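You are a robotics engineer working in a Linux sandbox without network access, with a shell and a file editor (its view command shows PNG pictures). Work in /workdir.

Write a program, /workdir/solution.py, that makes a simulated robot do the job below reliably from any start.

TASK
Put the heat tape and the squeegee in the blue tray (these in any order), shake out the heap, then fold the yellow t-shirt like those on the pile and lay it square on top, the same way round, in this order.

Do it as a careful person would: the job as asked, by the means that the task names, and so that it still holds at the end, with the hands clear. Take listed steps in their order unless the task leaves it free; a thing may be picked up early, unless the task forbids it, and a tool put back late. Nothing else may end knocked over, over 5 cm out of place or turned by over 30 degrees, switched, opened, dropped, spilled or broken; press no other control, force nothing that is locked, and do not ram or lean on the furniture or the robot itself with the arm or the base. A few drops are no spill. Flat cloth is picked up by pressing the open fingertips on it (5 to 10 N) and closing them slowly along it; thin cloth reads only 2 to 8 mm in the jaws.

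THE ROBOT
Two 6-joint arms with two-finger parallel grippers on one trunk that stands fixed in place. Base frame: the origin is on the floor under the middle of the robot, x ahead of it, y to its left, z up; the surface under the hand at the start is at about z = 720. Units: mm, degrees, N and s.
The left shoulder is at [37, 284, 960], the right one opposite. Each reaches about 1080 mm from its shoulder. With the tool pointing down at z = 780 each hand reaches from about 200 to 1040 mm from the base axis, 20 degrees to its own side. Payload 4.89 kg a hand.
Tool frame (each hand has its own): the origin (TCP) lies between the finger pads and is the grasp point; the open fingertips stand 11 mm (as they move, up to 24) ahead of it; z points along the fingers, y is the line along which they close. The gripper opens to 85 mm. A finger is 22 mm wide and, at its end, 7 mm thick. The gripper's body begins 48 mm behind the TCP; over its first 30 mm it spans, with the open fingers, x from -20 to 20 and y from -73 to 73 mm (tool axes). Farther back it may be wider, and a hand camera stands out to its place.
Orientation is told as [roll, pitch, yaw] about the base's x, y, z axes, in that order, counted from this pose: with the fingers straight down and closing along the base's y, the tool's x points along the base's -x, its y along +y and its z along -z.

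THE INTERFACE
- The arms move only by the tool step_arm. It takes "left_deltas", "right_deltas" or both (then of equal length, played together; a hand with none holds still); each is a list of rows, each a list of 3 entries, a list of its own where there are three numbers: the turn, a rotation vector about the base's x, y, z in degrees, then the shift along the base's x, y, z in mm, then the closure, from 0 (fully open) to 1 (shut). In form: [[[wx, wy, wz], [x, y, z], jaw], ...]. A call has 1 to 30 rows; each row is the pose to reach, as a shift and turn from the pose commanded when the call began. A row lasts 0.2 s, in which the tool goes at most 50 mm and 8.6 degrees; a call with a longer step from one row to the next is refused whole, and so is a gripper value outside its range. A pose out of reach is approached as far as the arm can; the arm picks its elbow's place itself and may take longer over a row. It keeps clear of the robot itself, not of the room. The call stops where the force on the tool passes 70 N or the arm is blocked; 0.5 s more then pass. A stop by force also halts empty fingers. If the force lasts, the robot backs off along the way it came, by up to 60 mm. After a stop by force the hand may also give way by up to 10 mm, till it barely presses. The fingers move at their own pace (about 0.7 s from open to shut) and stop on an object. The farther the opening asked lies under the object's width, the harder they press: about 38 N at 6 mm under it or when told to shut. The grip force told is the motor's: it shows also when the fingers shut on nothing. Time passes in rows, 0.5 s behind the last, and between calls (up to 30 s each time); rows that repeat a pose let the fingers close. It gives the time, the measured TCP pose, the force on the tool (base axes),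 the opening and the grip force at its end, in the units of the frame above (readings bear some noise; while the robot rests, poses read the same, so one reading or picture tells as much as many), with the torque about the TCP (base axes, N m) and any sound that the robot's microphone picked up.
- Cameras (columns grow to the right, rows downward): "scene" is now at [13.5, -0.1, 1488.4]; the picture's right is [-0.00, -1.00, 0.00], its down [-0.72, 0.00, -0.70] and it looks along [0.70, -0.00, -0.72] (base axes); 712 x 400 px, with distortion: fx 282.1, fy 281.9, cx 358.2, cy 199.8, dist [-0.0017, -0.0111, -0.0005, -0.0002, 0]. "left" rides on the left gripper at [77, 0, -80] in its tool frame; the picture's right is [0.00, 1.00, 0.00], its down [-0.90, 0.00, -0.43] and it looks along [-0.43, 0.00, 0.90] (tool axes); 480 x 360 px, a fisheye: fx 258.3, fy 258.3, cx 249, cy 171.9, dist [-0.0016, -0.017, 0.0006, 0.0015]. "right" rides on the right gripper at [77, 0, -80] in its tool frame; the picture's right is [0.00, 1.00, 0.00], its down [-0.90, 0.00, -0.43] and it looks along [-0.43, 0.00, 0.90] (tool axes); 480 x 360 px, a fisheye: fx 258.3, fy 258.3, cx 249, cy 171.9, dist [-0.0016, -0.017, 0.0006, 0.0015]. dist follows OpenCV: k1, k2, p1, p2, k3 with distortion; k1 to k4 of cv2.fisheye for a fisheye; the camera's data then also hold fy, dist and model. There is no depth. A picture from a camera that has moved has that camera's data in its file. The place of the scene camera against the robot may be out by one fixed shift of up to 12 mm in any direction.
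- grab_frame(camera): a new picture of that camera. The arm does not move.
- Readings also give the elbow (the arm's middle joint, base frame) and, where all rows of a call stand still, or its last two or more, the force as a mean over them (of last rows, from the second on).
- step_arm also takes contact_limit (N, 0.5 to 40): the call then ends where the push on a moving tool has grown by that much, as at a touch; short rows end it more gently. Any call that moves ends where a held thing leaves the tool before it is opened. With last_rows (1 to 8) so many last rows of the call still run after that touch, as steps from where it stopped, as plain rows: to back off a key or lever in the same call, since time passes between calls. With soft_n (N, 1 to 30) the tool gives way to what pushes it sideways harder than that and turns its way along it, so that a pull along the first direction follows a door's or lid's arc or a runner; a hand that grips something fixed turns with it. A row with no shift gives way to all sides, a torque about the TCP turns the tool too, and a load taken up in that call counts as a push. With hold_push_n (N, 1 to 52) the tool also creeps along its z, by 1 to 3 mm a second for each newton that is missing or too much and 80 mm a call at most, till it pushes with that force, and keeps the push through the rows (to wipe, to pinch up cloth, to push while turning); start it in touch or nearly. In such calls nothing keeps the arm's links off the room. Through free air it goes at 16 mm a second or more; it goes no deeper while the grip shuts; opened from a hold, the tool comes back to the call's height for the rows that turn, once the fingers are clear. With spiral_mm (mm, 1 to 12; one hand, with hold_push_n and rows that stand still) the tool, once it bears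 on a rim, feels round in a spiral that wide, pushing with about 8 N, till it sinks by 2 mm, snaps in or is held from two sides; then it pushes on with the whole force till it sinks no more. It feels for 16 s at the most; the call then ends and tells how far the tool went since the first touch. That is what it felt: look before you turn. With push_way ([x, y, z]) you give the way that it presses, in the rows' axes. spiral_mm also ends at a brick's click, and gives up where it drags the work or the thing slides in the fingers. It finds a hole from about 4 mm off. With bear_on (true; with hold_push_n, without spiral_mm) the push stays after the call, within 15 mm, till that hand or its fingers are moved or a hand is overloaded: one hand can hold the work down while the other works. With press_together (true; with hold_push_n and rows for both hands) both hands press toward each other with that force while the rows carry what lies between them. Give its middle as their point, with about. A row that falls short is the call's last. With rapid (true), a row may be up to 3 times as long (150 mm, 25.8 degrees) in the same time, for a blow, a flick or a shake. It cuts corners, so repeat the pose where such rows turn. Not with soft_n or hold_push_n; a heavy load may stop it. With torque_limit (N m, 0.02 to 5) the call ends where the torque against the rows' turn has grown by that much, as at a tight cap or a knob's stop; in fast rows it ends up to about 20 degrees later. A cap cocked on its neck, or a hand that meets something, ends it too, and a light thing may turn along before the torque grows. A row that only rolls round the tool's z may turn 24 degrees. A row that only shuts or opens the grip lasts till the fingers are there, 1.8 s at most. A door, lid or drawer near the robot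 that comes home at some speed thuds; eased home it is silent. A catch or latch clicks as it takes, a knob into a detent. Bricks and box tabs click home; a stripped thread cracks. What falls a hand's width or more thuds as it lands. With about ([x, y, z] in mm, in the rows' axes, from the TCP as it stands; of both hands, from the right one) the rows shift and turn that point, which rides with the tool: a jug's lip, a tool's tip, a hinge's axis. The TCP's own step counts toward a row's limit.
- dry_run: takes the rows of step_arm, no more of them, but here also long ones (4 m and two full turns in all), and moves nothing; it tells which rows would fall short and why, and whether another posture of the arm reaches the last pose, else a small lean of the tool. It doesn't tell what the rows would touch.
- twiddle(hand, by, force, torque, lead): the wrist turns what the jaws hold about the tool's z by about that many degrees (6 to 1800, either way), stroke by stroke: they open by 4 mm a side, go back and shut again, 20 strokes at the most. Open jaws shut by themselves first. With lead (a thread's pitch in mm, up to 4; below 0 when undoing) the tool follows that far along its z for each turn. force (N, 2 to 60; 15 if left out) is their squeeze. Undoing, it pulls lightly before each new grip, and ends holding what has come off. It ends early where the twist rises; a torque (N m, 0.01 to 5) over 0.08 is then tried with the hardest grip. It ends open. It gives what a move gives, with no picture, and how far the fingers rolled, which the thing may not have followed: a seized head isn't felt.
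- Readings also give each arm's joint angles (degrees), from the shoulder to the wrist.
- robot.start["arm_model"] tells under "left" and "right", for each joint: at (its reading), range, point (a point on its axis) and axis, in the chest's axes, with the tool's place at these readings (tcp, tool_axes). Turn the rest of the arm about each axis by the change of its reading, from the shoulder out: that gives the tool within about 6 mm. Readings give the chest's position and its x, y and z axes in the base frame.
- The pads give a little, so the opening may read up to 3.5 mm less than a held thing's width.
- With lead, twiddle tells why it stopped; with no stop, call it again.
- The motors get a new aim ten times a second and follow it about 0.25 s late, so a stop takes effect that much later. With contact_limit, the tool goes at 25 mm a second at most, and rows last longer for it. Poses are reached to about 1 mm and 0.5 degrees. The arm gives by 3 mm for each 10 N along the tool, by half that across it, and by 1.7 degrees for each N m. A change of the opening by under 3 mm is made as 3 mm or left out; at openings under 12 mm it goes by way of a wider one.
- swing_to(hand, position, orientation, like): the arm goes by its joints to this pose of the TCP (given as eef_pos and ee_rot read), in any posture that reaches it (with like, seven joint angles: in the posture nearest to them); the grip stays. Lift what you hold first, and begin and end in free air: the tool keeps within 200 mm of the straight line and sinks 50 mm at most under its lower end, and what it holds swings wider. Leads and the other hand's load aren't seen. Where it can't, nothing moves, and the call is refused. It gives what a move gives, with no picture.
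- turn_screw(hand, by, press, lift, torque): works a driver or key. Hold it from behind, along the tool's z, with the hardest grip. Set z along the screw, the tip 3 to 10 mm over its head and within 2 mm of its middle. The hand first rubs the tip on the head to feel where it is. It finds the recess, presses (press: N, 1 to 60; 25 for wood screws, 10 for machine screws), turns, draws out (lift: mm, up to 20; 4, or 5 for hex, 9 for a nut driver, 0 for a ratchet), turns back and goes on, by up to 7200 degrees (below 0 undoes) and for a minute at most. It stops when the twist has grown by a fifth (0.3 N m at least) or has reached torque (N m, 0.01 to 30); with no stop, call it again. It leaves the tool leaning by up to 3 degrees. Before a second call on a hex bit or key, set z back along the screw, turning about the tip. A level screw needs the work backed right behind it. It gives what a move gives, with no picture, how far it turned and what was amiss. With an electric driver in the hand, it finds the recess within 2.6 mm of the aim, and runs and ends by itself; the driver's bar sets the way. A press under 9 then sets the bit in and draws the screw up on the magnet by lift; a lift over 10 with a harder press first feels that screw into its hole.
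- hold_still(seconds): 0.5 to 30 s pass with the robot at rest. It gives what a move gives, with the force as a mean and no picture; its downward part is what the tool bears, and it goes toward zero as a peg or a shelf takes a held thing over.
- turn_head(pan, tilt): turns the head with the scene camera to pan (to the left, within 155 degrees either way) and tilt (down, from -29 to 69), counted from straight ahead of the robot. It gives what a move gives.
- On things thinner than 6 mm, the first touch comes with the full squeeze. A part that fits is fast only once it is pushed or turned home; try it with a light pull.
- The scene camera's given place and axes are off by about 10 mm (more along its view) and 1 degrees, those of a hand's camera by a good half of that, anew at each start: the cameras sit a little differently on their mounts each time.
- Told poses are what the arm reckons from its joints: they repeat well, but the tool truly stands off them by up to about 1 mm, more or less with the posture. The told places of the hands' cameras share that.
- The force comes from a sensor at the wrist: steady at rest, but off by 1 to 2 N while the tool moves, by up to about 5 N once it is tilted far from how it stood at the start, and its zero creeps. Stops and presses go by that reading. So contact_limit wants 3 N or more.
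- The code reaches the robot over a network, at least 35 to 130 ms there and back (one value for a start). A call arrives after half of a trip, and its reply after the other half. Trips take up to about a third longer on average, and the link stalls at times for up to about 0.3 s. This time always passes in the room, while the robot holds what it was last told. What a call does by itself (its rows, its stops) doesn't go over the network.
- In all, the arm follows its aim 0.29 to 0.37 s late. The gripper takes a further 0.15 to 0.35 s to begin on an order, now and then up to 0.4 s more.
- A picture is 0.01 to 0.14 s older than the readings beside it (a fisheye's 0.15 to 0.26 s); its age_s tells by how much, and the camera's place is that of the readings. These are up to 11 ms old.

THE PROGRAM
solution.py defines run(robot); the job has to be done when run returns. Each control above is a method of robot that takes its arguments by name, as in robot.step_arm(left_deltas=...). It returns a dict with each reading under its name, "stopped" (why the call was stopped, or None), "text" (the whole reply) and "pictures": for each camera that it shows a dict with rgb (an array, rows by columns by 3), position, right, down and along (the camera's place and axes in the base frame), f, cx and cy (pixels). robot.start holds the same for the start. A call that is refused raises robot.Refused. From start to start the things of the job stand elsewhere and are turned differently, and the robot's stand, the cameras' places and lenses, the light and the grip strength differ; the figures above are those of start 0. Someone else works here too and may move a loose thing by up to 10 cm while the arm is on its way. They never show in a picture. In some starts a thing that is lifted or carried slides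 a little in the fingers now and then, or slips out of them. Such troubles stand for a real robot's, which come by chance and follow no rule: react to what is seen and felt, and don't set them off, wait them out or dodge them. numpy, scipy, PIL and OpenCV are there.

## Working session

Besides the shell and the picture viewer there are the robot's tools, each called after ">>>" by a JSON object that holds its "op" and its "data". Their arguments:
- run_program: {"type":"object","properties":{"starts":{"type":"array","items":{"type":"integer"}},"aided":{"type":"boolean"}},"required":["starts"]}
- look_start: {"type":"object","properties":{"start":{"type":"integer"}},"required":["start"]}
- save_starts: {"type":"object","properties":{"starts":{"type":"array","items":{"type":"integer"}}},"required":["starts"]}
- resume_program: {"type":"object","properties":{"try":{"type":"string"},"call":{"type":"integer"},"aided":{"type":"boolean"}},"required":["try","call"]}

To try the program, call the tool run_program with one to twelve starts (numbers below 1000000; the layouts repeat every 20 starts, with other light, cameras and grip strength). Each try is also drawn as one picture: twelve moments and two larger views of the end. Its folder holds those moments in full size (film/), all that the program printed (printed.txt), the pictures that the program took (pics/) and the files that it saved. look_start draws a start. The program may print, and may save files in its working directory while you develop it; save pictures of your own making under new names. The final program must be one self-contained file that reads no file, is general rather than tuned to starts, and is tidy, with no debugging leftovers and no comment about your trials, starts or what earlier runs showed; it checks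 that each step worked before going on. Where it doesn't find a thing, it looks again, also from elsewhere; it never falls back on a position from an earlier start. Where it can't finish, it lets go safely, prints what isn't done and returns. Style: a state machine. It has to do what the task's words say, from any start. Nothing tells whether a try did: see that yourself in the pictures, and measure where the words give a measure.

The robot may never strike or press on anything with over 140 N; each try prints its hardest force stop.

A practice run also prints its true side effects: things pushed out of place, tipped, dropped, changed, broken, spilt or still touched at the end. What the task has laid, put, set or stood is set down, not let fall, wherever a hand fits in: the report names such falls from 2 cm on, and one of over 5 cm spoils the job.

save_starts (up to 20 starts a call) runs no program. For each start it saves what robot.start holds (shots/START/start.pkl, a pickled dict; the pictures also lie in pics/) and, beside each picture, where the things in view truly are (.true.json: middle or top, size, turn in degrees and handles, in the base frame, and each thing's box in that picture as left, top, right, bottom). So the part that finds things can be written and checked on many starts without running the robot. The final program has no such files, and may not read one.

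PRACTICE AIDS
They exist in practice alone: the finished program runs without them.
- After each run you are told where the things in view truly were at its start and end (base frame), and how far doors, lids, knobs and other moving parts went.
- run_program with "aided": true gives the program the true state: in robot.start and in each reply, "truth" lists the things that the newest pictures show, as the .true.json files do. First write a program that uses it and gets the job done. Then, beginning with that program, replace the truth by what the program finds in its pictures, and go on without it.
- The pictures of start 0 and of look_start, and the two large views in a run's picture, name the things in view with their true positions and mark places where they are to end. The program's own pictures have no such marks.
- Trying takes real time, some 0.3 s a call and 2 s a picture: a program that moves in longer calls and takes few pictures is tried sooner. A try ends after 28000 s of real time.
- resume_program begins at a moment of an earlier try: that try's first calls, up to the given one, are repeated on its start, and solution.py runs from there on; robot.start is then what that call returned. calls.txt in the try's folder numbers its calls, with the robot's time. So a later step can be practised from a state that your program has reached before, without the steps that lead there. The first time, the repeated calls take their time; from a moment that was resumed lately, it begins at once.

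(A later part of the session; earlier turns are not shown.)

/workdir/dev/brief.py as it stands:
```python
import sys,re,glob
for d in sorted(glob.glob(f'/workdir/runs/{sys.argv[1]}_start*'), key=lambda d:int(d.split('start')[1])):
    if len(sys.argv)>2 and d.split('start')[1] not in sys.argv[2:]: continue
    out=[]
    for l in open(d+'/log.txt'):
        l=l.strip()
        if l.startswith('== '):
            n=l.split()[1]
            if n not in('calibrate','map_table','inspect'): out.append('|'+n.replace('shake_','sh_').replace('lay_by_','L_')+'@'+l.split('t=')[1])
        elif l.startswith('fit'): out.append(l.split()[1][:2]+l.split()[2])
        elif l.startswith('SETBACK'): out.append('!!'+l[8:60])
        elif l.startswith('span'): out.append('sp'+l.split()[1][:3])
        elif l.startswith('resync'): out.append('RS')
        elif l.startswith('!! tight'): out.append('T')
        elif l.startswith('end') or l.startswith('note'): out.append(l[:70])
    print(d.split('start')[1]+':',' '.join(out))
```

```bash
cd /workdir; sed -n 330,610p src/c_job.py
```

```text
        for hand in HANDS * 2:
            with suppress(Setback):
                arms.move(Leg(arms.shifted([hand], (0, 0, max(0.0, 880 - arms.pose[hand].pos[2])))))
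        for hand in HANDS * 2:
            with suppress(Setback):
                arms.move(*arms.route({hand: PARK[hand]}))

    # ------------------------------------------------------------ states: preparing and stowing

    def calibrate(self):
        """Finds the print on the pile and views it from several sides to learn how the hand cameras sit."""
        view = TopView(self.survey(-120.0 * (self.setbacks % 4)), PILE_TOP)
        stars = view.stars()
        if not stars:
            raise Setback("the pile is not in view")
        guess = at(min(stars, key=lambda star: view.table[length(view.xy - star) < 170].mean()), PILE_TOP)
        sightings = []
        for hand, yaw, lean, offset in STAR_VIEWS:
            pose = Pose(guess, yaw, (0, lean))
            if hand == "left":
                self.arms.move(Leg({"right": Pose(at((450, -560), 1100))}, 400), rapid=True)
            picture = self.look_from(hand, pose.shifted(pose.rot.apply(offset)))
            for star in TopView([picture], PILE_TOP, guess[:2], (100, 100), 0.5).stars()[:1]:
                sightings.append((hand, picture, at(star, PILE_TOP)))
        self.arms.move(Leg({"left": PARK["left"]}, 400), rapid=True)
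        if len(sightings) < 6:
            raise Setback("the pile's print is not in view from all sides")
        self.star, miss = self.eyes.calibrate(sightings, guess)
        if miss >= 3.0:
            raise Setback("the views of the pile do not agree")
        self.pile, _ = self.see_pile(self.star[2] - 8)
        self.resume, self.setbacks = self.stow, 0
        return self.stow

    def stow(self):
        """Looks what is in the tray, and puts in the next thing that is not."""
        tray, tape, squeegee = (self.locate(thing) for thing in (TRAY, TAPE, SQUEEGEE))
        tray = tray._replace(facing=wrap(tray.facing, 90, 180))
        tape_at, squeegee_at = (self.place_in(tray, thing, box) for thing, box in ((TAPE, tape), (SQUEEGEE, squeegee)))
        if tape_at is None or squeegee_at is None and abs(tape_at) < 20 and self.setbacks < 2:
            thing, box, taken, last = TAPE, tape, squeegee_at, tray.facing - 90
            first = max(last + np.array([0, 20, -20, 40, -40, 60, -60, 90]),
                        key=lambda yaw: min(finger_room(tape.centre, yaw, TAPE.width + 20, tray, self.pile, squeegee), 8))
        elif squeegee_at is None:
            if self.make_room(squeegee, tray, tape):
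                return self.stow
            thing, box, taken, last, first = SQUEEGEE, squeegee, tape_at, tray.facing, wrap(squeegee.facing, 90, 180)
        else:
            self.to_do.pop(0)
            self.resume, self.setbacks = self.map_table, 0
            return self.map_table
        slot = thing.slot if taken is None else -np.copysign(thing.slot, taken)
        self.pick(thing, box.centre, first)
        fits = self.carry(thing, tray.centre + slot * way(tray.facing), last)
        if not fits:
            self.carry(thing, box.centre, first)
        self.release(thing)
        if not fits:
            raise Setback(f"the {thing.name} did not go down into the tray")
        return self.stow

    @staticmethod
    def place_in(tray, thing, box):
        """How far along the tray a thing lies from its middle; None if it is not in it."""
        along, aside = offset_in(tray, box.centre)
        return along if max(abs(along) - tray.long / 2, abs(aside) - tray.wide / 2) < 4 - thing.width / 2 else None

    def map_table(self):
        """Notes the bare table round the heap: the room in which the shirt may be spread."""
        view = TopView(self.survey(120.0 * (self.setbacks % 3)), TABLE)
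        heaps = [blob for blob in blobs(view.yellow, 2000) if not blob[length(view.xy - self.star[:2]) < 10].any()]
        heaps = [blob for blob in heaps if view.table[grown(blob, 10) & ~grown(blob, 5)].mean() > 0.5]
        if not heaps:
            raise Setback("the heap is not in view")
        self.clear = grown(grown(view.table | grown(heaps[0], 10), 1), -1)
        y = view.xy[heaps[0]].mean(0)[1]
        self.near = view.xy[self.clear & (np.abs(view.xy[..., 1] - y) < 30), 0].min()
        blocked = view.xy[grown(grown(view.seen & ~self.clear, -2), 2)]
        beside = blocked[(blocked[:, 0] > self.near + 30) & (blocked[:, 0] < self.near + 480), 1]
        self.middle = beside[beside < y].max(initial=y - 380) + HALF_ROOM
        self.resume, self.setbacks = self.inspect, 0
        return self.inspect

    # ------------------------------------------------------------ states: spreading the shirt

    def inspect(self):
        """Looks how the shirt lies and picks the step that brings it nearer to lying flat on its face, collar near."""
        shirt = self.see_shirt()
        box = box_round(shirt.points)
        if max(box.long, box.wide) < 320 or self.setbacks > 2:
            return self.take_heap
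        misfit, self.lie = self.matcher.fit(shirt.points, shirt.hidden, flat=True)
        flat = misfit < 0.45
        if not flat:
            misfit, self.lie = self.matcher.fit(shirt.points, shirt.hidden)
            if misfit > 0.35:
                self.lie = None
                return self.shake_by_corner
        self.face_up = lies_face_up(shirt, self.lie)
        in_place = abs(wrap(self.lie.facing)) < 12 and abs(self.lie.y - self.middle) < 50
        if flat and in_place and not self.face_up and (Body.of(shirt.points).is_smooth(shirt.points) or self.lays >= 3):
            self.body, self.sides_to_fold, self.lays = Body.of(shirt.points), [1, -1], 0
            return self.fold_side
        left, right = (self.lie.place(self.for_hand(hand, SHOULDER)) for hand in HANDS)
        bare = all(self.lie.bare(self.for_hand(hand, SHOULDER), 22) for hand in HANDS)
        if bare and abs(wrap(heading(left - right) - 90)) < 95 and self.setbacks < 2:
            return self.lay_by_shoulders
        return self.shake_by_corner

    def for_hand(self, hand, point):
        """That point of the shirt, or its mirror image, which this hand must hold for the print to face the robot."""
        return point * (1, -SIDE[hand] if self.face_up else SIDE[hand])

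    def take_heap(self):
        """Pinches the top of the heap."""
        arms, points = self.arms, self.shirt.points
        spot = points[length(points - points.mean(0)).argmin()]
        arms.move(Leg({"right": Pose(at(spot, 860), 45.0, width=45.0)}))
        for height in (58, 40):
            arms.move(Leg({"right": Pose(at(spot, TABLE + height), 45.0, width=45.0)}, 150))
            arms.move(Leg(arms.shifted(["right"], width=0.0)))
            if arms.opening("right") > 2.0:
                break
            arms.move(Leg(arms.shifted(["right"], width=45.0)))
        else:
            self.pinch({"right": Grip(spot, spot, 135.0, 45.0, 45.0, 0.0)})
        return self.shake_and_pass

    def shake_and_pass(self):
        """Shakes out what hangs from the right hand and passes it by its end to the left one."""
        arms = self.arms
        self.trail("right", shake=True)
        self.take_tail("right")
        arms.move(Leg(bar(at((500, self.middle), 1080), 200)))
        self.check_hold(["left"])
        arms.move(Leg(arms.shifted(["right"], width=60.0)), SETTLE)
        self.holder = "left"
        return self.lay_by_ends

    def shake_by_corner(self):
        """Takes a corner that sticks out: a sleeve or else a corner of the hem, if the shirt's lie is known."""
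        points = self.shirt.points
        hull = cv2.approxPolyDP(cv2.convexHull(points.astype(np.float32)), 12, True)[:, 0].astype(float)
        known = [(hand, self.lie.place(self.for_hand(hand, point))) for point in (SLEEVE_TIP, HEM_CORNER) for hand in HANDS
                 if self.lie and self.lie.bare(self.for_hand(hand, point), 18)]
        if known:
            self.holder, spot = known[0]
            corner = points[length(points - (spot + 0.3 * (spot - points.mean(0)))).argmin()]
        else:
            ends = hull[list(np.unravel_index(cdist(hull, hull).argmax(), (len(hull),) * 2))]
            corner = hull[np.abs((hull - ends[0]) @ way(heading(ends[1] - ends[0]) + 90)).argmax()]
            self.holder = "left" if corner[1] > self.middle else "right"
        self.pinch({self.holder: corner_grip(self.holder, points, corner)})
        return self.lay_by_ends

    def lay_by_ends(self):
        """Takes the end opposite the held one, shakes the shirt between them and lays it down."""
        self.trail(self.holder, shake=False)
        self.take_tail(self.holder)
        chord = length(self.arms.pose["left"].tip - self.arms.pose["right"].tip)
        span = self.stretch(at((520, self.middle), 1170), max(chord - 20, 200), 535)
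        self.shake(HANDS)
        self.lay(lay_frames(np.array([self.near + 90, self.middle - 225 + span / 2]), span, 300, 0, TABLE, 90, 15))
        return self.inspect

    def lay_by_shoulders(self):
        """Holds the shirt up by its shoulders, shakes it and lays it out with its collar near."""
        spots = {hand: self.for_hand(hand, SHOULDER) for hand in HANDS}
        inward = heading(self.lie.place(spots["left"] + (10, 0)) - self.lie.place(spots["left"]))
        edges = {hand: edge_near(self.shirt.points, self.lie.place(spot), inward) for hand, spot in spots.items()}
        facing, span = wrap(heading(edges["left"] - edges["right"]) - 90), length(edges["left"] - edges["right"])
        held = SHOULDER[0] + self.SHOULDER_BITE.depth
        drop = SHIRT_LENGTH - held
        lifted = bar(at(sum(edges.values()) / 2 + 90 * way(inward), TABLE + 200), span, facing)
        lifted, = self.pinch({hand: edge_grip(edge, inward, facing - 90 * SIDE[hand], self.SHOULDER_BITE)
                              for hand, edge in edges.items()}, [lifted])
        self.arms.move(Leg(lifted), Leg(bar(at((620, self.middle), TABLE + drop + 70), span)))
        self.shake(HANDS)
        self.lay(lay_frames(np.array([self.near + 45 + held, self.middle]), span, drop, 0, TABLE, 90, 35))
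        self.lays += 1
        return self.inspect

    # ------------------------------------------------------------ states: folding and stacking

    def cuff(self, body, side):
        """The outermost point of the sleeve on this side."""
        down, out = body.measure(self.shirt.points)
        sleeve = (down < 240) & (side * out > (side * out[down < 240]).max() - 8)
        return edge_near(self.shirt.points, body.place(down[sleeve].mean() + 4, out[sleeve].mean()), body.across + 90 + 90 * side)

    def fold_side(self):
        """Folds one side over the back, by the sleeve and the hem corner."""
        side, body = self.sides_to_fold.pop(0), self.body
        inward = body.across + 90 + 90 * side
        far = "left" if body.collar[1] > 0 else "right"
        corner = edge_near(self.shirt.points, body.place(body.long - 20, side * HEM_CORNER[1]), inward)
        grips, targets = {}, {}
        for hand, edge in {far: corner, OTHER[far]: self.cuff(body, side)}.items():
            down, out = body.measure(edge)
            flap = side * out - np.interp(down, (0, body.long), self.FOLD_AT)
            grips[hand] = edge_grip(edge, inward, 0, self.FLAP_BITE)
            targets[hand] = edge + (2 * flap - self.FLAP_BITE.depth) * way(inward)
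        self.turn_over(grips, targets, 17)
        reach = (side * body.measure(self.see_shirt().points)[1]).max()
        if not 75 < reach < 114:
            raise Setback(f"the folded side reaches {reach:.0f} mm from the middle")
        return self.fold_side if self.sides_to_fold else self.fold_half

    def fold_half(self):
        """Folds the hem over to the collar."""
        box, bite = box_round(self.shirt.points), self.HEM_BITE
        body = self.body._replace(collar=box.centre, facing=box.facing)
        top, hem = body.measure(self.shirt.points)[0].min(), body.hem(self.shirt.points)
        grips = {hand: edge_grip(body.place(hem, 65 * side), box.facing + 180, box.facing - 90 * side, bite) for hand, side in SIDE.items()}
        self.turn_over(grips, {hand: body.place(top + 14 + bite.depth, 65 * side) for hand, side in SIDE.items()}, 26)
        box = box_round(self.see_shirt().points)
        if abs(box.long - self.pile.long) > 22 or abs(box.wide - self.pile.wide) > 22:
            raise Setback(f"the folded shirt measures {box.long:.0f} by {box.wide:.0f} mm")
        return self.stack

    def stack(self):
        """Lifts the folded shirt by its fold and lays it on the pile, which turns its print up."""
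        self.pile, _ = self.see_pile(self.star[2] - 8)
        box, bite, pile = box_round(self.shirt.points), self.PACKET_BITE, self.pile
        grips = {}
        for hand, side in SIDE.items():
            spot = box.centre + box.long / 2 * way(box.facing) + side * 62.5 * way(box.facing + 90)
            grips[hand] = edge_grip(edge_near(self.shirt.points, spot, box.facing + 180), box.facing + 180, box.facing - 90 * side, bite)
        drop = box.long - bite.depth
        centre = box.centre + 20 * way(box.facing)
        lifts = self.pinch(grips, [bar(at(centre, z), 125, box.facing) for z in (TABLE + drop, PILE_TOP + drop + 35)])
        self.arms.move(*(Leg(frame, 150) for frame in lifts))
        self.check_hold(HANDS)
        self.resume = self.check_stack
        end = pile.centre - (box.long / 2 - bite.depth + 10) * way(pile.facing)
        self.lay(lay_frames(end, 125, drop, pile.facing, PILE_TOP, 40, 35))
        return self.check_stack

    def check_stack(self):
        """Checks that the shirt lies on the pile with its print in the middle and nothing sticking out."""
        left_behind = self.cloth_in(self.survey(self.middle))
        if left_behind and left_behind.points[:, 1].mean() > self.middle - HALF_ROOM:
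            return self.inspect
        star = self.see_print()
        _, points = self.see_pile(PILE_TOP + 14)
        place = self.pile._replace(centre=self.pile.centre - PILE_PRINT * way(self.pile.facing), long=46, wide=36)
        if star is not None and star[2] > self.star[2] + 6 and outside(place, star[:2]) < 0 and outside(self.pile, points).max() < 16:
            self.to_do.clear()
            return None
        self.to_do = ["laying the t-shirt square on the pile"]
        return self.take_off if self.arms.reading["time_s"] < TIME_ALLOWED - TIME_TO_REDO else None

    def take_off(self):
        """Lifts a badly laid shirt off the pile, to begin again."""
        spot = self.pile.centre
        self.pinch({"right": Grip(spot, spot, 90.0, 0.0, 45.0, 0.0)}, surface=PILE_TOP + 14)
        self.arms.move(Leg(self.arms.shifted(["right"], (0, 0, 380)), 150))
        self.check_hold(["right"])
        return self.shake_and_pass

    def recover(self):
        """Goes on with a shirt that still hangs from a hand; else lets go and starts again from what can be seen."""
        arms = self.arms
        holders = [hand for hand in HANDS if arms.holds(hand) and arms.pose[hand].tip[2] > TABLE + 130]
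        if holders and self.middle is not None and self.setbacks < 3:
            self.holder = holders[0]
            arms.move(Leg(arms.shifted([OTHER[self.holder]], width=60.0)), SETTLE)
            return self.lay_by_ends
        self.stand_clear()
        return self.resume


def run(robot):
    Job(robot).work()
```

```bash
cd /workdir; cat src/hooks.py src/x0.py src/x3.py; cat dev/crease.py; cat ed.py dev/ed.py 2>/dev/null
```

```text
# ================================================================ development only
import time, traceback
_log = open("log.txt", "w")
_S = {"n": 0, "stage": "", "truth": None}
def _f(x):
    if isinstance(x, (np.ndarray, float, np.floating)): return str(np.round(x, 1).tolist())
    if isinstance(x, (tuple, list)): return "(" + " ".join(_f(v) for v in x) + ")"
    return str(x)
def log(*a): _log.write(" ".join(_f(x) for x in a) + "\n"); _log.flush()
STARTS = {560.7: 0, 675.9: 1, 598.0: 2, 656.1: 3, 593.6: 4, 664.6: 5, 685.7: 6, 619.3: 7, 544.5: 8, 591.7: 9, 614.4: 10, 616.4: 11, 652.0: 12, 645.2: 13, 561.6: 14, 674.5: 15, 535.8: 17, 600.4: 18, 641.5: 19}
class Spy:
    def __init__(s, robot): s.r = robot; s.start = robot.start; s.Refused = robot.Refused; s.t = robot.start["time_s"]
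    def step_arm(s, **kw):
        t = time.time(); L = s.r.step_arm(**kw); _S["n"] += 1
        hs = [h for h in HANDS if h + "_deltas" in kw]
        log("#%d t=%.1f dt=%.1f rows=%d real=%.0f" % (_S["n"], L["time_s"], L["time_s"] - s.t, len(kw[hs[0] + "_deltas"]), time.time() - t),
            *[h[0] + str([round(v) for v in L[h + "_eef_pos"]]) + " F" + _f(np.array(L[h + "_force"])) + " w" + str(L[h + "_gripper_width"]) for h in hs], L["stopped"] or "")
        s.t = L["time_s"]; return L
    def grab_frame(s, camera, tag=None):
        r = s.r.grab_frame(camera=camera); _S["n"] += 1
        log("#%d look" % _S["n"], camera, tag or _S["stage"]); _S["truth"] = r.get("truth") or _S["truth"]
        for t in r.get("truth") or []:
            if t["name"] == "yellow t-shirt" and "own_corners" in t:
                log("   truth", np.array(t["own_corners"]).astype(int), np.array(t["neck"]).astype(int), "open", "%.2f" % t["lies_open"], "top", t["top_z"])
        return r
    def dry_run(s, **kw):
        try: r = s.r.dry_run(**kw); _S["n"] += 1
        except s.Refused as e: log("   dry REFUSED", str(e)[:200]); raise
        if "fall short" in r["text"]: log("   dry", r["text"][:110])
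        return r
    def __getattr__(s, k): _S["n"] += 1; return getattr(s.r, k)
def _wrap(cls, name, before=None, after=None):
    old = getattr(cls, name)
    def new(self, *a, **k):
        if before: before(self, *a, **k)
        out = old(self, *a, **k)
        if after: after(self, out, *a, **k)
        return out
    new.__name__ = name; setattr(cls, name, new)
def _stage(name):
    def f(self, *a, **k):
        _S["stage"] = name; _S["job"] = self; log("==", name, "t=%.0f" % self.arms.reading["time_s"])
        if "stage" in vars(type(self.arms.robot.r)): self.arms.robot.r.stage(name, self)
    return f
for _n in [n for n in vars(Job) if n in "calibrate stow map_table inspect take_heap shake_and_pass spread_sleeves take_off shake_by_corner lay_by_ends lay_by_shoulders lay_by_hem fold_side check_side tuck fold_half stack check_stack recover".split()]: _wrap(Job, _n, _stage(_n))
def _gaps(self, rows, options):
    g, m = 1e9, 1e9
    for row in rows:
        P = {**self.pose, **row}; (a, ma), (b, mb) = (arm_shape(h, P[h]) for h in HANDS)
        if min(arm_gap(a, b) - 9, ma, mb) < min(g - 9, m): w = [(P[h].pos.round(), np.round(P[h].yaw), np.round(P[h].lean)) for h in HANDS]
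        g, m = min(g, arm_gap(a, b)), min(m, ma, mb)
    if g < 12 or m < 3: log("   !! tight: gap %.0f reach %.0f" % (g, m), _S["stage"], w)
_wrap(Arms, "play", _gaps)
_wrap(Matcher, "fit", None, lambda self, out, *a, **k: log("   fit", "flat" if k.get("flat") else "fold", "%.2f" % out[0], out[1], "area", len(a[0]) * 4))
_wrap(Eyes, "calibrate", None, lambda self, out, *a: log("   calib", len(a[0]), out, self.error["left"], self.error["right"], "ERR", repr({k: v.round(3).tolist() for k, v in self.error.items()})))
_wrap(Job, "map_table", None, lambda self, out: log("   map", self.middle, self.near))
_wrap(Job, "see_pile", None, lambda self, out, z: log("   pile", out[0], "out", outside(self.pile or out[0], out[1]).max(), [(t["centre"], t["yaw"]) for t in _S["truth"] or [] if t["name"].startswith("folded")]))
_wrap(Job, "stretch", None, lambda self, out, *a: log("   span", out))
_wrap(Job, "pinch", lambda self, grips, *a, **k: log("   grips", [(h, g.start, g.axis, g.yaw) for h, g in grips.items()]))
_wrap(Arms, "nods_for", None, lambda self, out, *a, **k: any(out.values()) and log("   nods", _S["stage"], out))
_wrap(Job, "locate", None, lambda self, out, thing: log("   found", thing.name, out, [(t["centre"], t["yaw"]) for t in _S["truth"] or [] if t["name"] == thing.name.replace("tray", "blue tray")]))
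_wrap(Job, "see_print", None, lambda self, out: log("   print", out, "was", self.star, "off", None if out is None else offset_in(self.pile, out[:2]) + (PILE_PRINT, 0)))
_wrap(Job, "make_room", None, lambda self, out, sq, tray, tape: log("   room", finger_room(sq.centre, sq.facing, 56, tray, self.pile, tape), out))
def _smooth(b, out, points):
    dn, o = b.measure(points)
    log("note", "%s:%d/%d,sh%.1f,L%d,c%d,h%d" % ("SMOOTH" if out else "rough", o.max(), -o.min(), b.shear, b.long, max(dn[np.abs(o - m) < 4].min(initial=999) for m in (50, -50)),
        min((s * o[np.abs(dn - m) < 6]).max(initial=0) for s in (1, -1) for m in (270, b.long - 22))))
_wrap(Body, "is_smooth", None, _smooth)
_wrap(Job, "for_hand", lambda self, hand, point: hand == "left" and point is SHOULDER and _S.get("face") != _S["n"] and (_S.update(face=_S["n"]), log("   face", self.face_up, self.shirt.print_up)))
_Setback_init = Setback.__init__
Setback.__init__ = lambda s, m: (log("   SETBACK", m), _Setback_init(s, m))[1]
def snap(job, tag, cams=("scene",)):
    for c in cams: job.arms.robot.grab_frame(camera=c, tag=tag)
def run(robot):
    spy = Spy(robot); job = Job(spy); sid = STARTS.get(robot.start["left_eef_pos"][0], -1)
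    try:
        setup(job, sid, spy)
        job.work()
    except Exception:
        log(traceback.format_exc()); print(traceback.format_exc().strip().split("\n")[-1][:150])
    log("end", job.arms.reading["time_s"])
def setup(job, sid, spy): pass
class Enough(Exception): pass
VAR = {  # shoulder, flare (hang, mid, end), squeeze, nod out, lean, wiggle
 "base": dict(), "flare35": dict(flare=(35, 35, 0)), "flare60": dict(flare=(60, 45, 0)), "flareK": dict(flare=(30, 30, 30)),
 "lean5": dict(lean=5), "squeeze": dict(squeeze=50), "wide": dict(sh=(60., 155), flare=(20, 20, 0)), "hem": dict(hem=True),
 "lean60": dict(lean=55), "flareN": dict(flare=(-35, -35, 0)), "wiggle": dict(wiggle=55), "flsq": dict(flare=(40, 40, 0), squeeze=35, sh=(42., 128))}
def frames_for(v, end, span, drop):
    f0, f1, f2 = v.get("flare", (0, 0, 0)); q = v.get("squeeze", 0); lean = v.get("lean", 35); w = v.get("wiggle", 0)
    path = [(drop + 90, drop + 25, f0, 0, 0), (drop + 70, drop - 15, f0, 0, 0), (drop - 10, drop - 40, f0, 0, 0), (180, 155, f0, 0, 0), (70, 55, f1, q, 0)]
    if w: path += [(50, 30, 0, 0, w), (25, 30, 0, 0, -w)]
    if q: path += [(40, 28, f1, q, 0)]
    path += [(0, 18, f2, 0, 0)]
    out = []
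    for to_go, h, fl, sq, dy in path:
        nod = v.get("nod", 0) * (h > 40)
        out.append({hand: Pose.with_tips(at(end + (to_go, dy + side * (span / 2 - sq)), TABLE + h), -side * (90 + fl), (lean, side * nod)) for hand, side in SIDE.items()})
    return out
def setup(job, sid, spy):
    k = {0: 0, 1: 1, 2: 2, 3: 3, 5: 4, 6: 5, 7: 6, 8: 7, 9: 8, 10: 9, 12: 10, 13: 11}.get(sid, 0)
    names = list(VAR); todo = [names[(k + 5 * i) % 12] for i in range(6)]; cur = {}
    old_inspect, old_sh, old_shake = Job.inspect, Job.lay_by_shoulders, Job.shake
    def lay_by_hem(self):
        _S["stage"] = "lay_by_hem"; log("== lay_by_hem t=%.0f" % self.arms.reading["time_s"])
        box = self.find_spine(); held = 25
        self.pinch(self.end_grips(box, Bite(36., 26., 14., 3.), 265))
        self.arms.move(Leg(bar(at((720, self.middle), 950), 265)), Leg(bar(at((560, self.middle), 1200), 265)))
        self.shake(HANDS); snap(self, "hang " + cur["n"]); x = self.near + 45 + 420
        self.arms.move(*[Leg(bar(at((x - g, self.middle), TABLE + h), 265, 0, (l, 0)), 180) for g, h, l in ((430, 440, 0), (410, 400, 0), (360, 350, 0), (60, 50, 12), (0, 18, 12))])
        self.let_go(HANDS); return self.inspect
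    def inspect(self):
        nxt = old_inspect(self); t = self.arms.reading["time_s"]
        if nxt.__name__ in ("shake_heap", "shake_by_corner") and t > 430: raise Enough
        if nxt.__name__ == "fold_side" and todo and t < 480: nxt = self.lay_by_shoulders; flat = True
        else: flat = False
        if nxt.__name__ == "lay_by_shoulders":
            n = todo.pop(0) if todo and (flat or todo[0] not in ("hem", "wide")) else "base"; cur.update(n=n, v=VAR[n]); log("note", n)
            globals()["SHOULDER"] = np.array(VAR[n].get("sh", (36., 115)))
            if n == "hem": return lambda: lay_by_hem(self)
        return nxt
    def shoulder_frames(self, end, span, drop):
        globals()["SHOULDER"] = np.array((36., 115)); fr = frames_for(cur["v"], end, span, drop)
        self.arms.move(Leg({h: p._replace(pos=at((620, p.pos[1]), p.pos[2] + 30), lean=(0., p.lean[1])) for h, p in fr[0].items()}))
        old_shake(self, HANDS); snap(self, "hang " + cur["n"]); return fr
    Job.inspect, Job.shoulder_frames = inspect, shoulder_frames
    Job.shake = lambda self, hands: None if _S["stage"] == "lay_by_shoulders" else old_shake(self, hands)
    def limit(self):
        if self.arms.reading["time_s"] > 560: raise Enough
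    _wrap(Job, "recover", limit)
from widths import *
def sticking_out(points):
    box=box_round(points); along,aside=offset_in(box,points).T
    marks=np.linspace(-0.42,0.36,24)*box.long
    edges=np.array([[(side*aside[np.abs(along-m)<3]).max(initial=0) for m in marks] for side in(1,-1)])
    return (edges.max(1)-np.median(edges,1)).max(), np.median(edges,1).sum()
def creases(v,box):
    light=cv2.GaussianBlur(v.rgb[...,:2].sum(-1),(0,0),1.0)
    star=grown(v.blue,4); light=np.where(star,np.percentile(light[v.yellow],90),light).astype(np.float32)
    dark=cv2.morphologyEx(light,cv2.MORPH_BLACKHAT,disc(7))/(light+20)
    o=offset_in(box,v.xy); m=(np.abs(o[...,1])<box.wide/2-14)&(o[...,0]<box.long/2-75)&(o[...,0]>-box.long/2+16)&~grown(star,5)
    return dark,m
if __name__=='__main__':
  ims=[]
  for d in sorted(sum((glob.glob(f'/workdir/runs/{r}_start*') for r in sys.argv[1].split(',')),[])):
    L=[o for o in looks(d) if o[3]]; name=d.split('/')[-1].replace('start','')
    pk=['%.0f(%.0f)'%sticking_out(pts(P,728)[0]) for t,P in surveys(d,'fold_half')]
    res=[]
    for i,o in enumerate(L):
        if o[1]=='check_stack' and (i+1==len(L) or L[i+1][1]!='check_stack') and L[i-3][1]=='check_stack' and L[i-4][1]=='check_stack':
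            b=pic(o[3])
            if b['position'][1]>-200: continue
            v=TopView([b],785,b['position'][:2]+(25,0),(150,140),1.0); part=blobs(grown(grown(v.yellow|v.blue,-3),3),20000)[0]; box=box_round(v.xy[part]); dark,m=creases(v,box)
            res.append('%d/%d'%((dark[m]>0.06).sum(),(dark[m]>0.1).sum())+' s%.0f'%sticking_out(v.xy[part])[0])
            im=draw(v,text=name+' '+res[-1]); im[(m&(dark>0.06))[::-1,::-1]]=(255,0,0); ims.append(im)
    if pk: print(name,'packet',*pk,'| stack',*res)
  sheet(ims,8,'/workdir/tmp/a.png')
class Ed:
    def __init__(s, p): s.p = '/workdir/' + p; s.s = open(s.p).read()
    def __call__(s, a, b):
        assert a in s.s, a
        s.s = s.s.replace(a, b); open(s.p, 'w').write(s.s); return s
    def between(s, a, b, new):
        i = s.s.index(a); j = s.s.index(b, i); s.s = s.s[:i] + new + s.s[j:]; open(s.p, 'w').write(s.s); return s
```

```bash
cd /workdir/dev; python3 brief.py 018 2>&1 | cut -c1-900; cat lays.py lib.py widths.py
```

```text
200: |stow@30 |stow@63 |stow@99 |take_heap@126 |sh_and_pass@132 |L_ends@160 sp493 fl2.62 fo0.07 |sh_by_corner@202 |L_ends@212 sp493 fl2.47 fo0.24 |sh_by_corner@254 |L_ends@268 sp528 fl2.45 fo0.16 |L_shoulders@312 fl0.31 note SMOOTH:191/184,sh3.6,L422,c0,h143 |fold_side@344 |fold_side@365 |fold_half@388 !!the folded shirt measures 212 by 208 mm |recover@416 |take_heap@432 |sh_and_pass@458 |L_ends@485 sp482 !!the left hand holds no cloth |recover@510 |L_ends@512 sp484 fl4.85 fo0.68 |sh_by_corner@553 |L_ends@570 sp423 fl1.47 fo0.49 |sh_by_corner@612 |L_ends@625 sp484 fl1.12 fo0.13 |sh_by_corner@662 |L_ends@673 sp490 fl1.06 fo0.15 |sh_by_corner@717 |L_ends@734 sp511 fl0.97 fo0.14 |sh_by_corner@780 |L_ends@794 sp529 fl2.14 fo0.11 |sh_by_corner@832 |L_ends@841 T !!the arms were stopped: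 a pose is out of reach |recover@843 T |L_ends@845 !!the arms were stopped: stopped in row 15 (left hand) |re
201: |stow@30 |stow@65 |stow@103 |take_heap@132 |sh_and_pass@142 |L_ends@165 sp498 fl2.83 fo0.13 |sh_by_corner@208 |L_ends@222 sp502 fl2.98 fo0.21 |sh_by_corner@261 |L_ends@270 sp506 fl3.08 fo0.33 |sh_by_corner@314 |L_ends@324 sp529 fl1.82 fo0.21 |L_shoulders@367 fl0.17 note rough:217/218,sh4.6,L427,c3,h149 |L_shoulders@396 fl0.06 note rough:225/245,sh2.5,L439,c4,h140 |L_shoulders@425 fl0.09 note rough:209/239,sh2.4,L439,c4,h139 |fold_side@454 |fold_side@478 |fold_half@502 |stack@526 |check_stack@559 end 581.8
202: |stow@31 |stow@66 |stow@102 |take_heap@130 |sh_and_pass@135 |L_ends@163 sp502 fl2.56 fo0.11 |sh_by_corner@206 |L_ends@218 sp500 fl1.13 fo0.14 |sh_by_corner@260 |L_ends@275 sp506 fl1.20 fo0.16 |sh_by_corner@318 |L_ends@328 sp529 fl1.79 fo0.10 |L_shoulders@371 fl0.21 note rough:192/221,sh-2.5,L434,c4,h120 |L_shoulders@402 fl0.21 note SMOOTH:203/196,sh-3.3,L438,c8,h154 |fold_side@432 |fold_side@455 |fold_half@476 |stack@502 |check_stack@528 end 551.4
203: |stow@30 |stow@65 |stow@101 |take_heap@131 |sh_and_pass@137 |L_ends@164 sp513 fl2.33 fo0.11 |L_shoulders@207 fl0.13 note rough:202/208,sh3.2,L428,c3,h140 |L_shoulders@238 fl0.32 note rough:195/196,sh-0.0,L434,c10,h128 |L_shoulders@268 fl0.28 note rough:205/186,sh-0.2,L436,c0,h131 |fold_side@297 |fold_side@319 |fold_half@341 |stack@369 |check_stack@396 end 419.1
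204: |stow@30 |stow@63 |stow@98 |take_heap@125 |sh_and_pass@131 |L_ends@153 sp498 fl2.06 fo0.16 |L_shoulders@196 fl0.22 note SMOOTH:202/186,sh4.5,L436,c9,h148 |fold_side@228 |fold_side@247 |fold_half@270 |stack@298 |check_stack@323 end 345.5
205: |stow@30 !!something is in the way of the fingers at the heat t |recover@52 |stow@66 !!something is in the way of the fingers at the heat t |recover@90 |stow@102 !!the heat tape is not between the fingers |recover@129 |stow@141 |stow@178 |stow@214 |take_heap@242 |sh_and_pass@248 |L_ends@270 sp495 fl0.85 fo0.14 |sh_by_corner@309 |L_ends@328 sp501 fl0.84 fo0.14 |sh_by_corner@366 |L_ends@376 sp513 fl2.65 fo0.15 |sh_by_corner@418 |L_ends@432 sp497 fl1.05 fo0.15 |sh_by_corner@472 |L_ends@482 sp529 fl1.72 fo0.17 |L_shoulders@545 fl0.25 note SMOOTH:187/201,sh-2.1,L432,c11,h144 |fold_side@575 |fold_side@598 |fold_half@623 !!the folded shirt measures 216 by 206 mm |recover@653 |take_heap@670 |sh_and_pass@698 |L_ends@721 sp527 fl2.06 fo0.13 |L_shoulders@759 fl0.14 note rough:195/217,sh2.3,L434,c12,h148 |L_shoulders@790 fl0.13 note SMOOTH:190/235,sh2.5,L436,c1,h155 |fold_side@819 |fold_side@84
206: |stow@30 |stow@64 |stow@101 |take_heap@129 |sh_and_pass@138 |L_ends@166 sp529 fl2.20 fo0.19 |L_shoulders@204 fl0.29 note SMOOTH:175/183,sh2.4,L434,c0,h149 |fold_side@234 |fold_side@256 |fold_half@279 |stack@308 |check_stack@340 end 363.0
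207: |stow@29 |stow@64 !!the squeegee is not between the fingers |recover@91 |stow@104 |stow@143 |take_heap@172 |sh_and_pass@181 |L_ends@208 sp494 fl1.94 fo0.16 |L_shoulders@250 fl0.17 note SMOOTH:242/178,sh3.3,L426,c6,h150 |fold_side@280 |fold_side@302 |fold_half@326 |stack@353 |check_stack@385 |take_off@396 |sh_and_pass@415 |L_ends@443 sp511 fl2.55 fo0.17 |L_shoulders@480 fl0.24 note SMOOTH:188/181,sh-3.2,L428,c2,h149 |fold_side@510 |fold_side@531 |fold_half@552 |stack@580 |check_stack@609 |take_off@620 |sh_and_pass@634 |L_ends@662 sp488 fl3.02 fo0.18 |sh_by_corner@703 T |L_ends@718 T !!the arms were stopped: a pose is out of reach |recover@720 T !!the arms were stopped: a pose is out of reach T T T !!the arms were stopped: a pose is out of reach T T !!the arms were stopped: a pose is out of reach T T !!the arms were stopped: a pose is out of reach T !!the arms were stopped: a pose is 
208: |stow@29 !!something is in the way of the fingers at the heat t |recover@51 |stow@64 |stow@98 |stow@132 |take_heap@159 |sh_and_pass@165 |L_ends@186 sp525 fl2.26 fo0.21 |L_shoulders@228 fl0.13 note rough:209/210,sh1.5,L429,c1,h137 |L_shoulders@260 fl0.16 note SMOOTH:191/221,sh3.5,L437,c3,h156 |fold_side@288 |fold_side@309 |fold_half@337 |stack@366 |check_stack@391 end 413.3
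209: |stow@30 |stow@64 |stow@99 |take_heap@126 |sh_and_pass@132 T T |L_ends@162 sp485 !!the right hand holds no cloth |recover@191 |L_ends@193 sp485 fl2.67 fo0.11 |sh_by_corner@230 |L_ends@244 sp529 fl2.37 fo0.16 |L_shoulders@281 fl0.18 note SMOOTH:238/194,sh4.2,L424,c1,h151 |fold_side@311 |fold_side@338 |fold_half@362 |stack@387 |check_stack@417 end 439.5
210: |stow@30 |stow@65 |stow@102 |take_heap@131 |sh_and_pass@140 |L_ends@168 sp419 fl2.39 fo0.19 |sh_by_corner@211 |L_ends@224 sp437 fl2.51 fo0.34 |sh_by_corner@268 |L_ends@282 sp432 fl0.88 fo0.16 |sh_by_corner@319 |L_ends@328 sp529 fl2.06 fo0.08 |sh_by_corner@367 |L_ends@376 T !!the arms were stopped: a pose is out of reach |recover@379 T |L_ends@381 sp487 fl1.71 fo0.12 |L_shoulders@420 fl0.32 note rough:206/155,sh-1.4,L437,c6,h138 |L_shoulders@449 fl0.32 note rough:192/167,sh-2.1,L443,c15,h152 |L_shoulders@478 fl0.31 note SMOOTH:207/159,sh-3.1,L441,c6,h154 |fold_side@507 |fold_side@529 |fold_half@549 |stack@578 |check_stack@603 end 626.1
211: |stow@30 |stow@66 |stow@104 |take_heap@133 |sh_and_pass@143 |L_ends@168 sp405 fl4.65 fo0.28 |sh_by_corner@213 |L_ends@228 sp403 fl5.17 fo0.79 |sh_by_corner@272 |L_ends@286 sp427 fl4.03 fo0.30 |sh_by_corner@328 |L_ends@338 sp526 fl1.95 fo0.09 |sh_by_corner@384 |L_ends@395 sp466 fl1.88 fo0.10 |L_shoulders@434 fl0.29 note SMOOTH:207/195,sh4.4,L435,c2,h151 |fold_side@465 |fold_side@487 |fold_half@513 |stack@541 |check_stack@567 end 589.8
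from widths import *
# usage: lays.py RUN:starts ... -> the views on which is_smooth was judged
ims=[]
def tile(P,text):
    v=TopView(P,724,(630,P[1]['position'][1]+30),(250,255),1.7); return draw(v,text=text)
for arg in sys.argv[1:]:
    run,starts=arg.split(':')
    for s in starts.split(','):
        d=f'/workdir/runs/{run}_start{s}'; L=looks(d); k=0; lines=open(d+'/log.txt').read().split('\n')
        for i,l in enumerate(lines):
            if re.match(r'#\d+ look',l): k+=1
            if re.match('note (SMOOTH|rough)',l): ims.append(tile([pic(L[k-2][3]),pic(L[k-1][3])],s+' '+l[5:].replace('SMOOTH','OK').replace('rough','--').split(':')[0]+l[l.index(',sh'):]))
            if run=='014' and re.match('note (hem|wide)',l):
                ims.append(tile([pic(L[k-2][3]),pic(L[k-1][3])],s+' before '+l[5:]))
                if k+2<len(L): ims.append(tile([pic(L[k+1][3]),pic(L[k+2][3])],s+' after '+l[5:]))
sheet(ims,7,'/workdir/tmp/a.png'); print(len(ims))
import sys, re, glob, json, runpy, os, numpy as np, cv2
sys.path.insert(0, '/workdir/dev')
from views import looks, sheet
G = {}
exec(''.join(open('/workdir/src/%s.py' % f).read() for f in ('a_core', 'b_eyes', 'c_job')), G)
globals().update({k: v for k, v in G.items() if not k.startswith('__')})
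def errors(d):
    for l in open(d + '/log.txt'):
        if 'ERR' in l: return {k: np.array(v) for k, v in eval(l.split('ERR')[1]).items()}
    return {k: np.zeros(6) for k in ('scene', 'left', 'right')}
def pic(path):
    d = os.path.dirname(os.path.dirname(path)); cam = path[:-4].split('_')[-1]
    raw = json.load(open(path[:-4] + '.json')); rgb = cv2.imread(path)[:, :, ::-1]
    first = sorted(glob.glob(f'{d}/pics/*_{cam}.png'))[0]
    p = {**raw, 'rgb': (rgb * Eyes.balance(cv2.imread(first)[:, :, ::-1])).astype(np.float32), 'position': np.array(raw['position'], float), 'axes': np.array([raw['right'], raw['down'], raw['along']], float)}
    return nudged(p, errors(d)[cam])
def draw(view, polys=(), pts=(), text=''):
    im = np.clip(view.rgb, 0, 255).astype(np.uint8)[::-1, ::-1].copy()
    px = lambda P: (view.xy[-1, -1] - np.asarray(P, float)[..., :2])[..., ::-1] / view.cell
    for P in polys: cv2.polylines(im, [np.int32(px(P) * 16)], True, (255, 0, 0), 1, cv2.LINE_AA, 4)
    for P, n in pts:
        c = tuple(np.int32(px(P)).tolist()); cv2.circle(im, c, 2, (200, 0, 200), -1); cv2.putText(im, n, (c[0] + 3, c[1]), 0, 0.4, (200, 0, 200), 1)
    cv2.putText(im, text, (2, 12), 0, 0.42, (0, 0, 0), 3); cv2.putText(im, text, (2, 12), 0, 0.42, (255, 255, 255), 1)
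    return im
from lib import *
def surveys(d,pat):
    L=[o for o in looks(d) if o[3]]; i=0
    while i<len(L)-1:
        a,b=L[i],L[i+1]
        if a[0]==b[0]=='right' and a[1]==b[1] and re.fullmatch(pat,a[1]):
            P=[pic(a[3]),pic(b[3])]
            if P[0]['position'][0]>P[1]['position'][0]+120 and P[1]['position'][2]>1100: yield a[1],P; i+=1
        i+=1
def pts(P,z=728):
    y=P[1]['position'][1]+30
    v=TopView(P,z,(635,y),(270,270),1.0); ys=blobs(grown(grown(v.yellow|v.blue,-2),2),5000); return v.xy[ys[0]],v
if __name__=='__main__':
  for arg in sys.argv[1:]:
    run,starts=arg.split(':')
    for s in starts.split(','):
        d=f'/workdir/runs/{run}_start{s}'; S=list(surveys(d,'inspect|fold_side|fold_half')); 
        for k,(t,P) in enumerate(S):
            if t!='fold_half': continue
            p0,_=pts(S[k-3][1],724); p2,_=pts(S[k-1][1]); p3,_=pts(P,732); b=Body.of(p0)
            def prof(p,marks):
                dn,out=b.measure(p); return ' '.join('%d/%d'%(out[np.abs(dn-m)<6].max(initial=0),-out[np.abs(dn-m)<6].min(initial=0)) for m in marks)
            print(run,s,'f%.1f sh%.1f L%d |'%(b.facing,b.shear,b.long),prof(p0,(300,410)),'|',prof(p2,(50,110,200,300,400)),'|',prof(p3,(40,110,200)))
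```

```bash
cd /workdir/dev; cat fits.py; python3 fits.py 018 200 201 202 205 | tail -3
```

```text
from lib import *
run, starts = sys.argv[1], sys.argv[2].split(',')
ims=[]
for s in starts:
    d=f'/workdir/runs/{run}_start{s}'; L=[o for o in looks(d)]; lines=open(d+'/log.txt').read().split('\n'); k=-1; fl=None
    for i,l in enumerate(lines):
        if re.match(r'#\d+ look',l): k+=1
        if l.startswith('   fit fold') and L[k][1]=='inspect':
            v=[float(x) for x in re.findall(r'-?\d+\.?\d*',l)]; lie=Lie(*v[1:6])
            nxt=[x for x in lines[i:] if x.startswith('==')][:1]
            if len(sys.argv)>3 and nxt and not re.search(sys.argv[3],nxt[0]): continue
            view=TopView([pic(L[k-1][3]),pic(L[k][3])],724,(630,40),(250,320),2.2)
            pts=list(zip(L[k][2],'HHSSN')) if L[k][2] is not None else []
            ims.append(draw(view,lie.parts(),pts+[(lie.place((50,115*q)),'o') for q in(1,-1)],f'{s} {v[0]} '+(nxt[0][3:] if nxt else '')))
sheet(ims,7,'/workdir/tmp/a.png'); print(len(ims))Traceback (most recent call last):
  File "/workdir/dev/fits.py", line 15, in <module>
    sheet(ims,7,'/workdir/tmp/a.png'); print(len(ims))
    ~~~~~^^^^^^^^^^^^^^^^^^^^^^^^^^^^
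  File "/workdir/dev/views.py", line 24, in sheet
    h=max(i.shape[0] for i in ims); w=max(i.shape[1] for i in ims)
ValueError: max() iterable argument is empty
```

View /workdir/tmp/a.png

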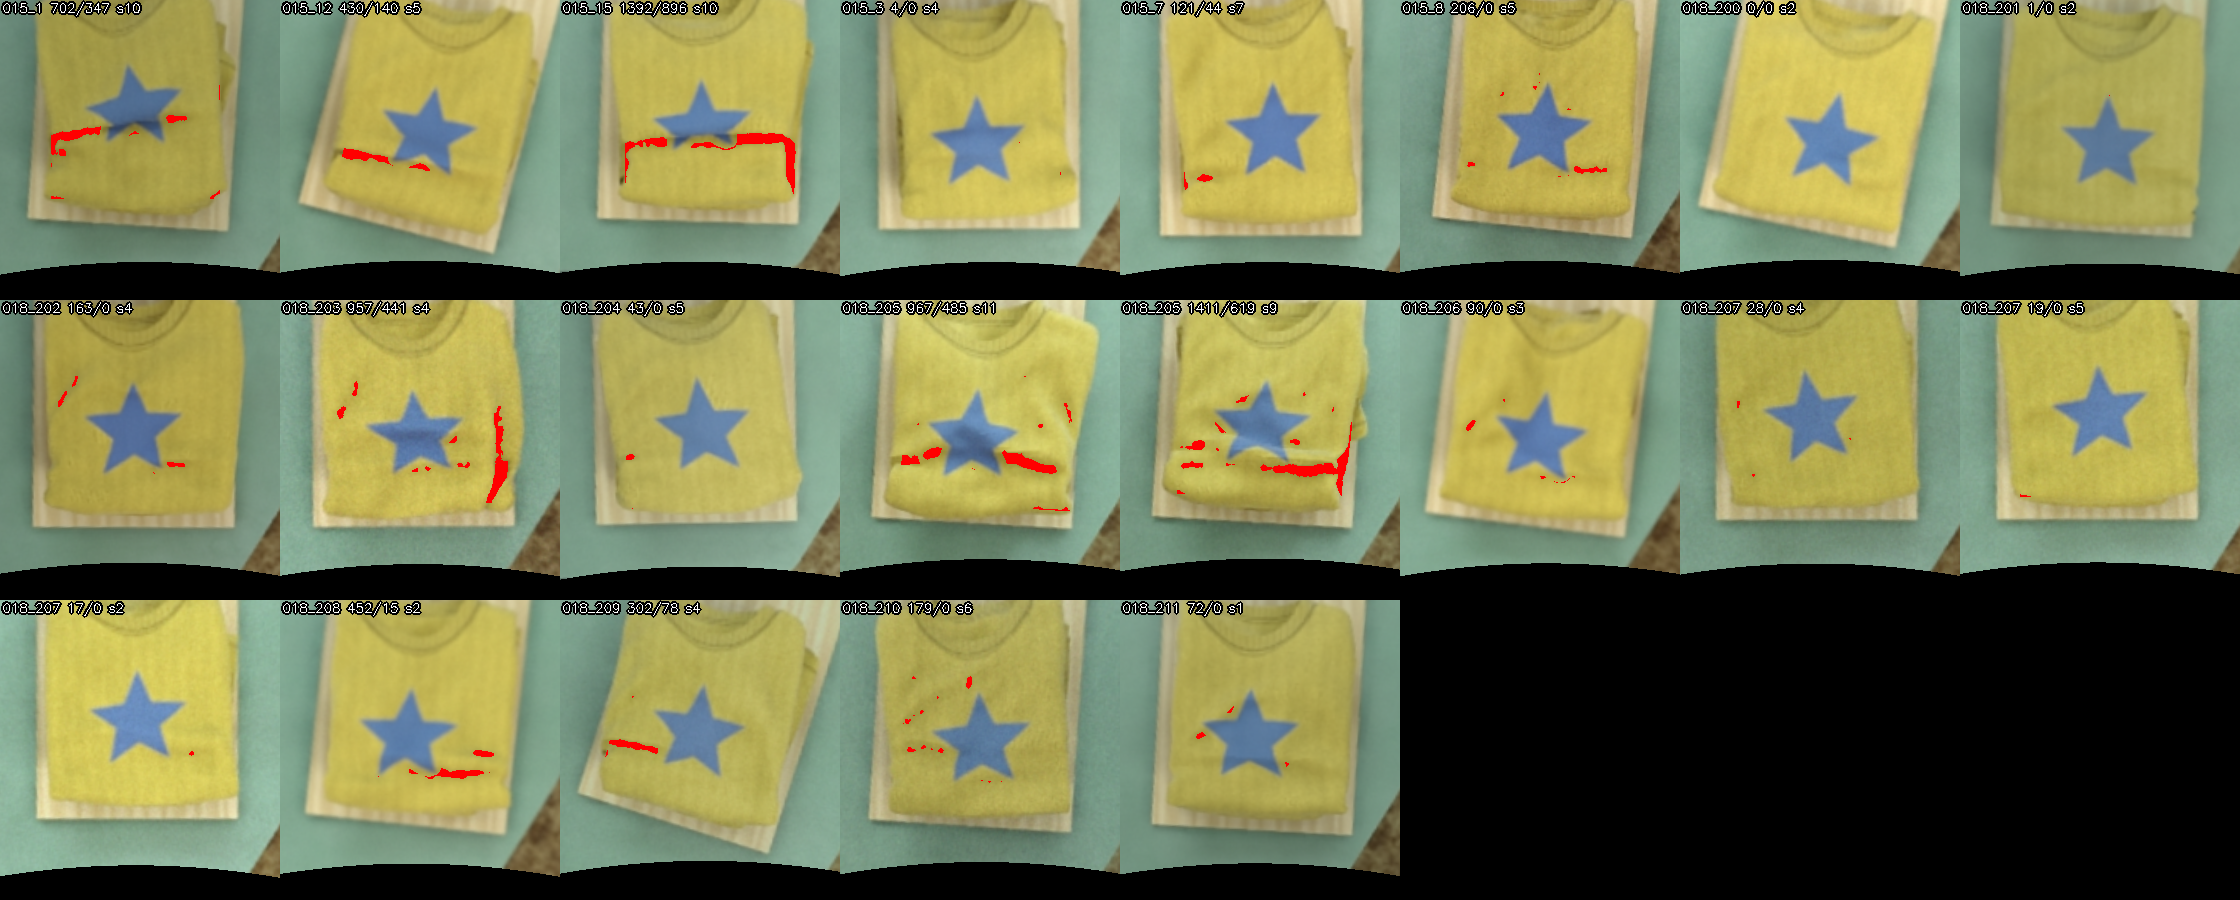

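```bash
cd /workdir/dev; python3 fits.py 018 200,201,202,205,206,208,209,210,211 | tail -3; python3 -c "
import cv2; a=cv2.imread('/workdir/tmp/a.png'); print(a.shape)"
```

```text
40
(1368, 2037, 3)
```

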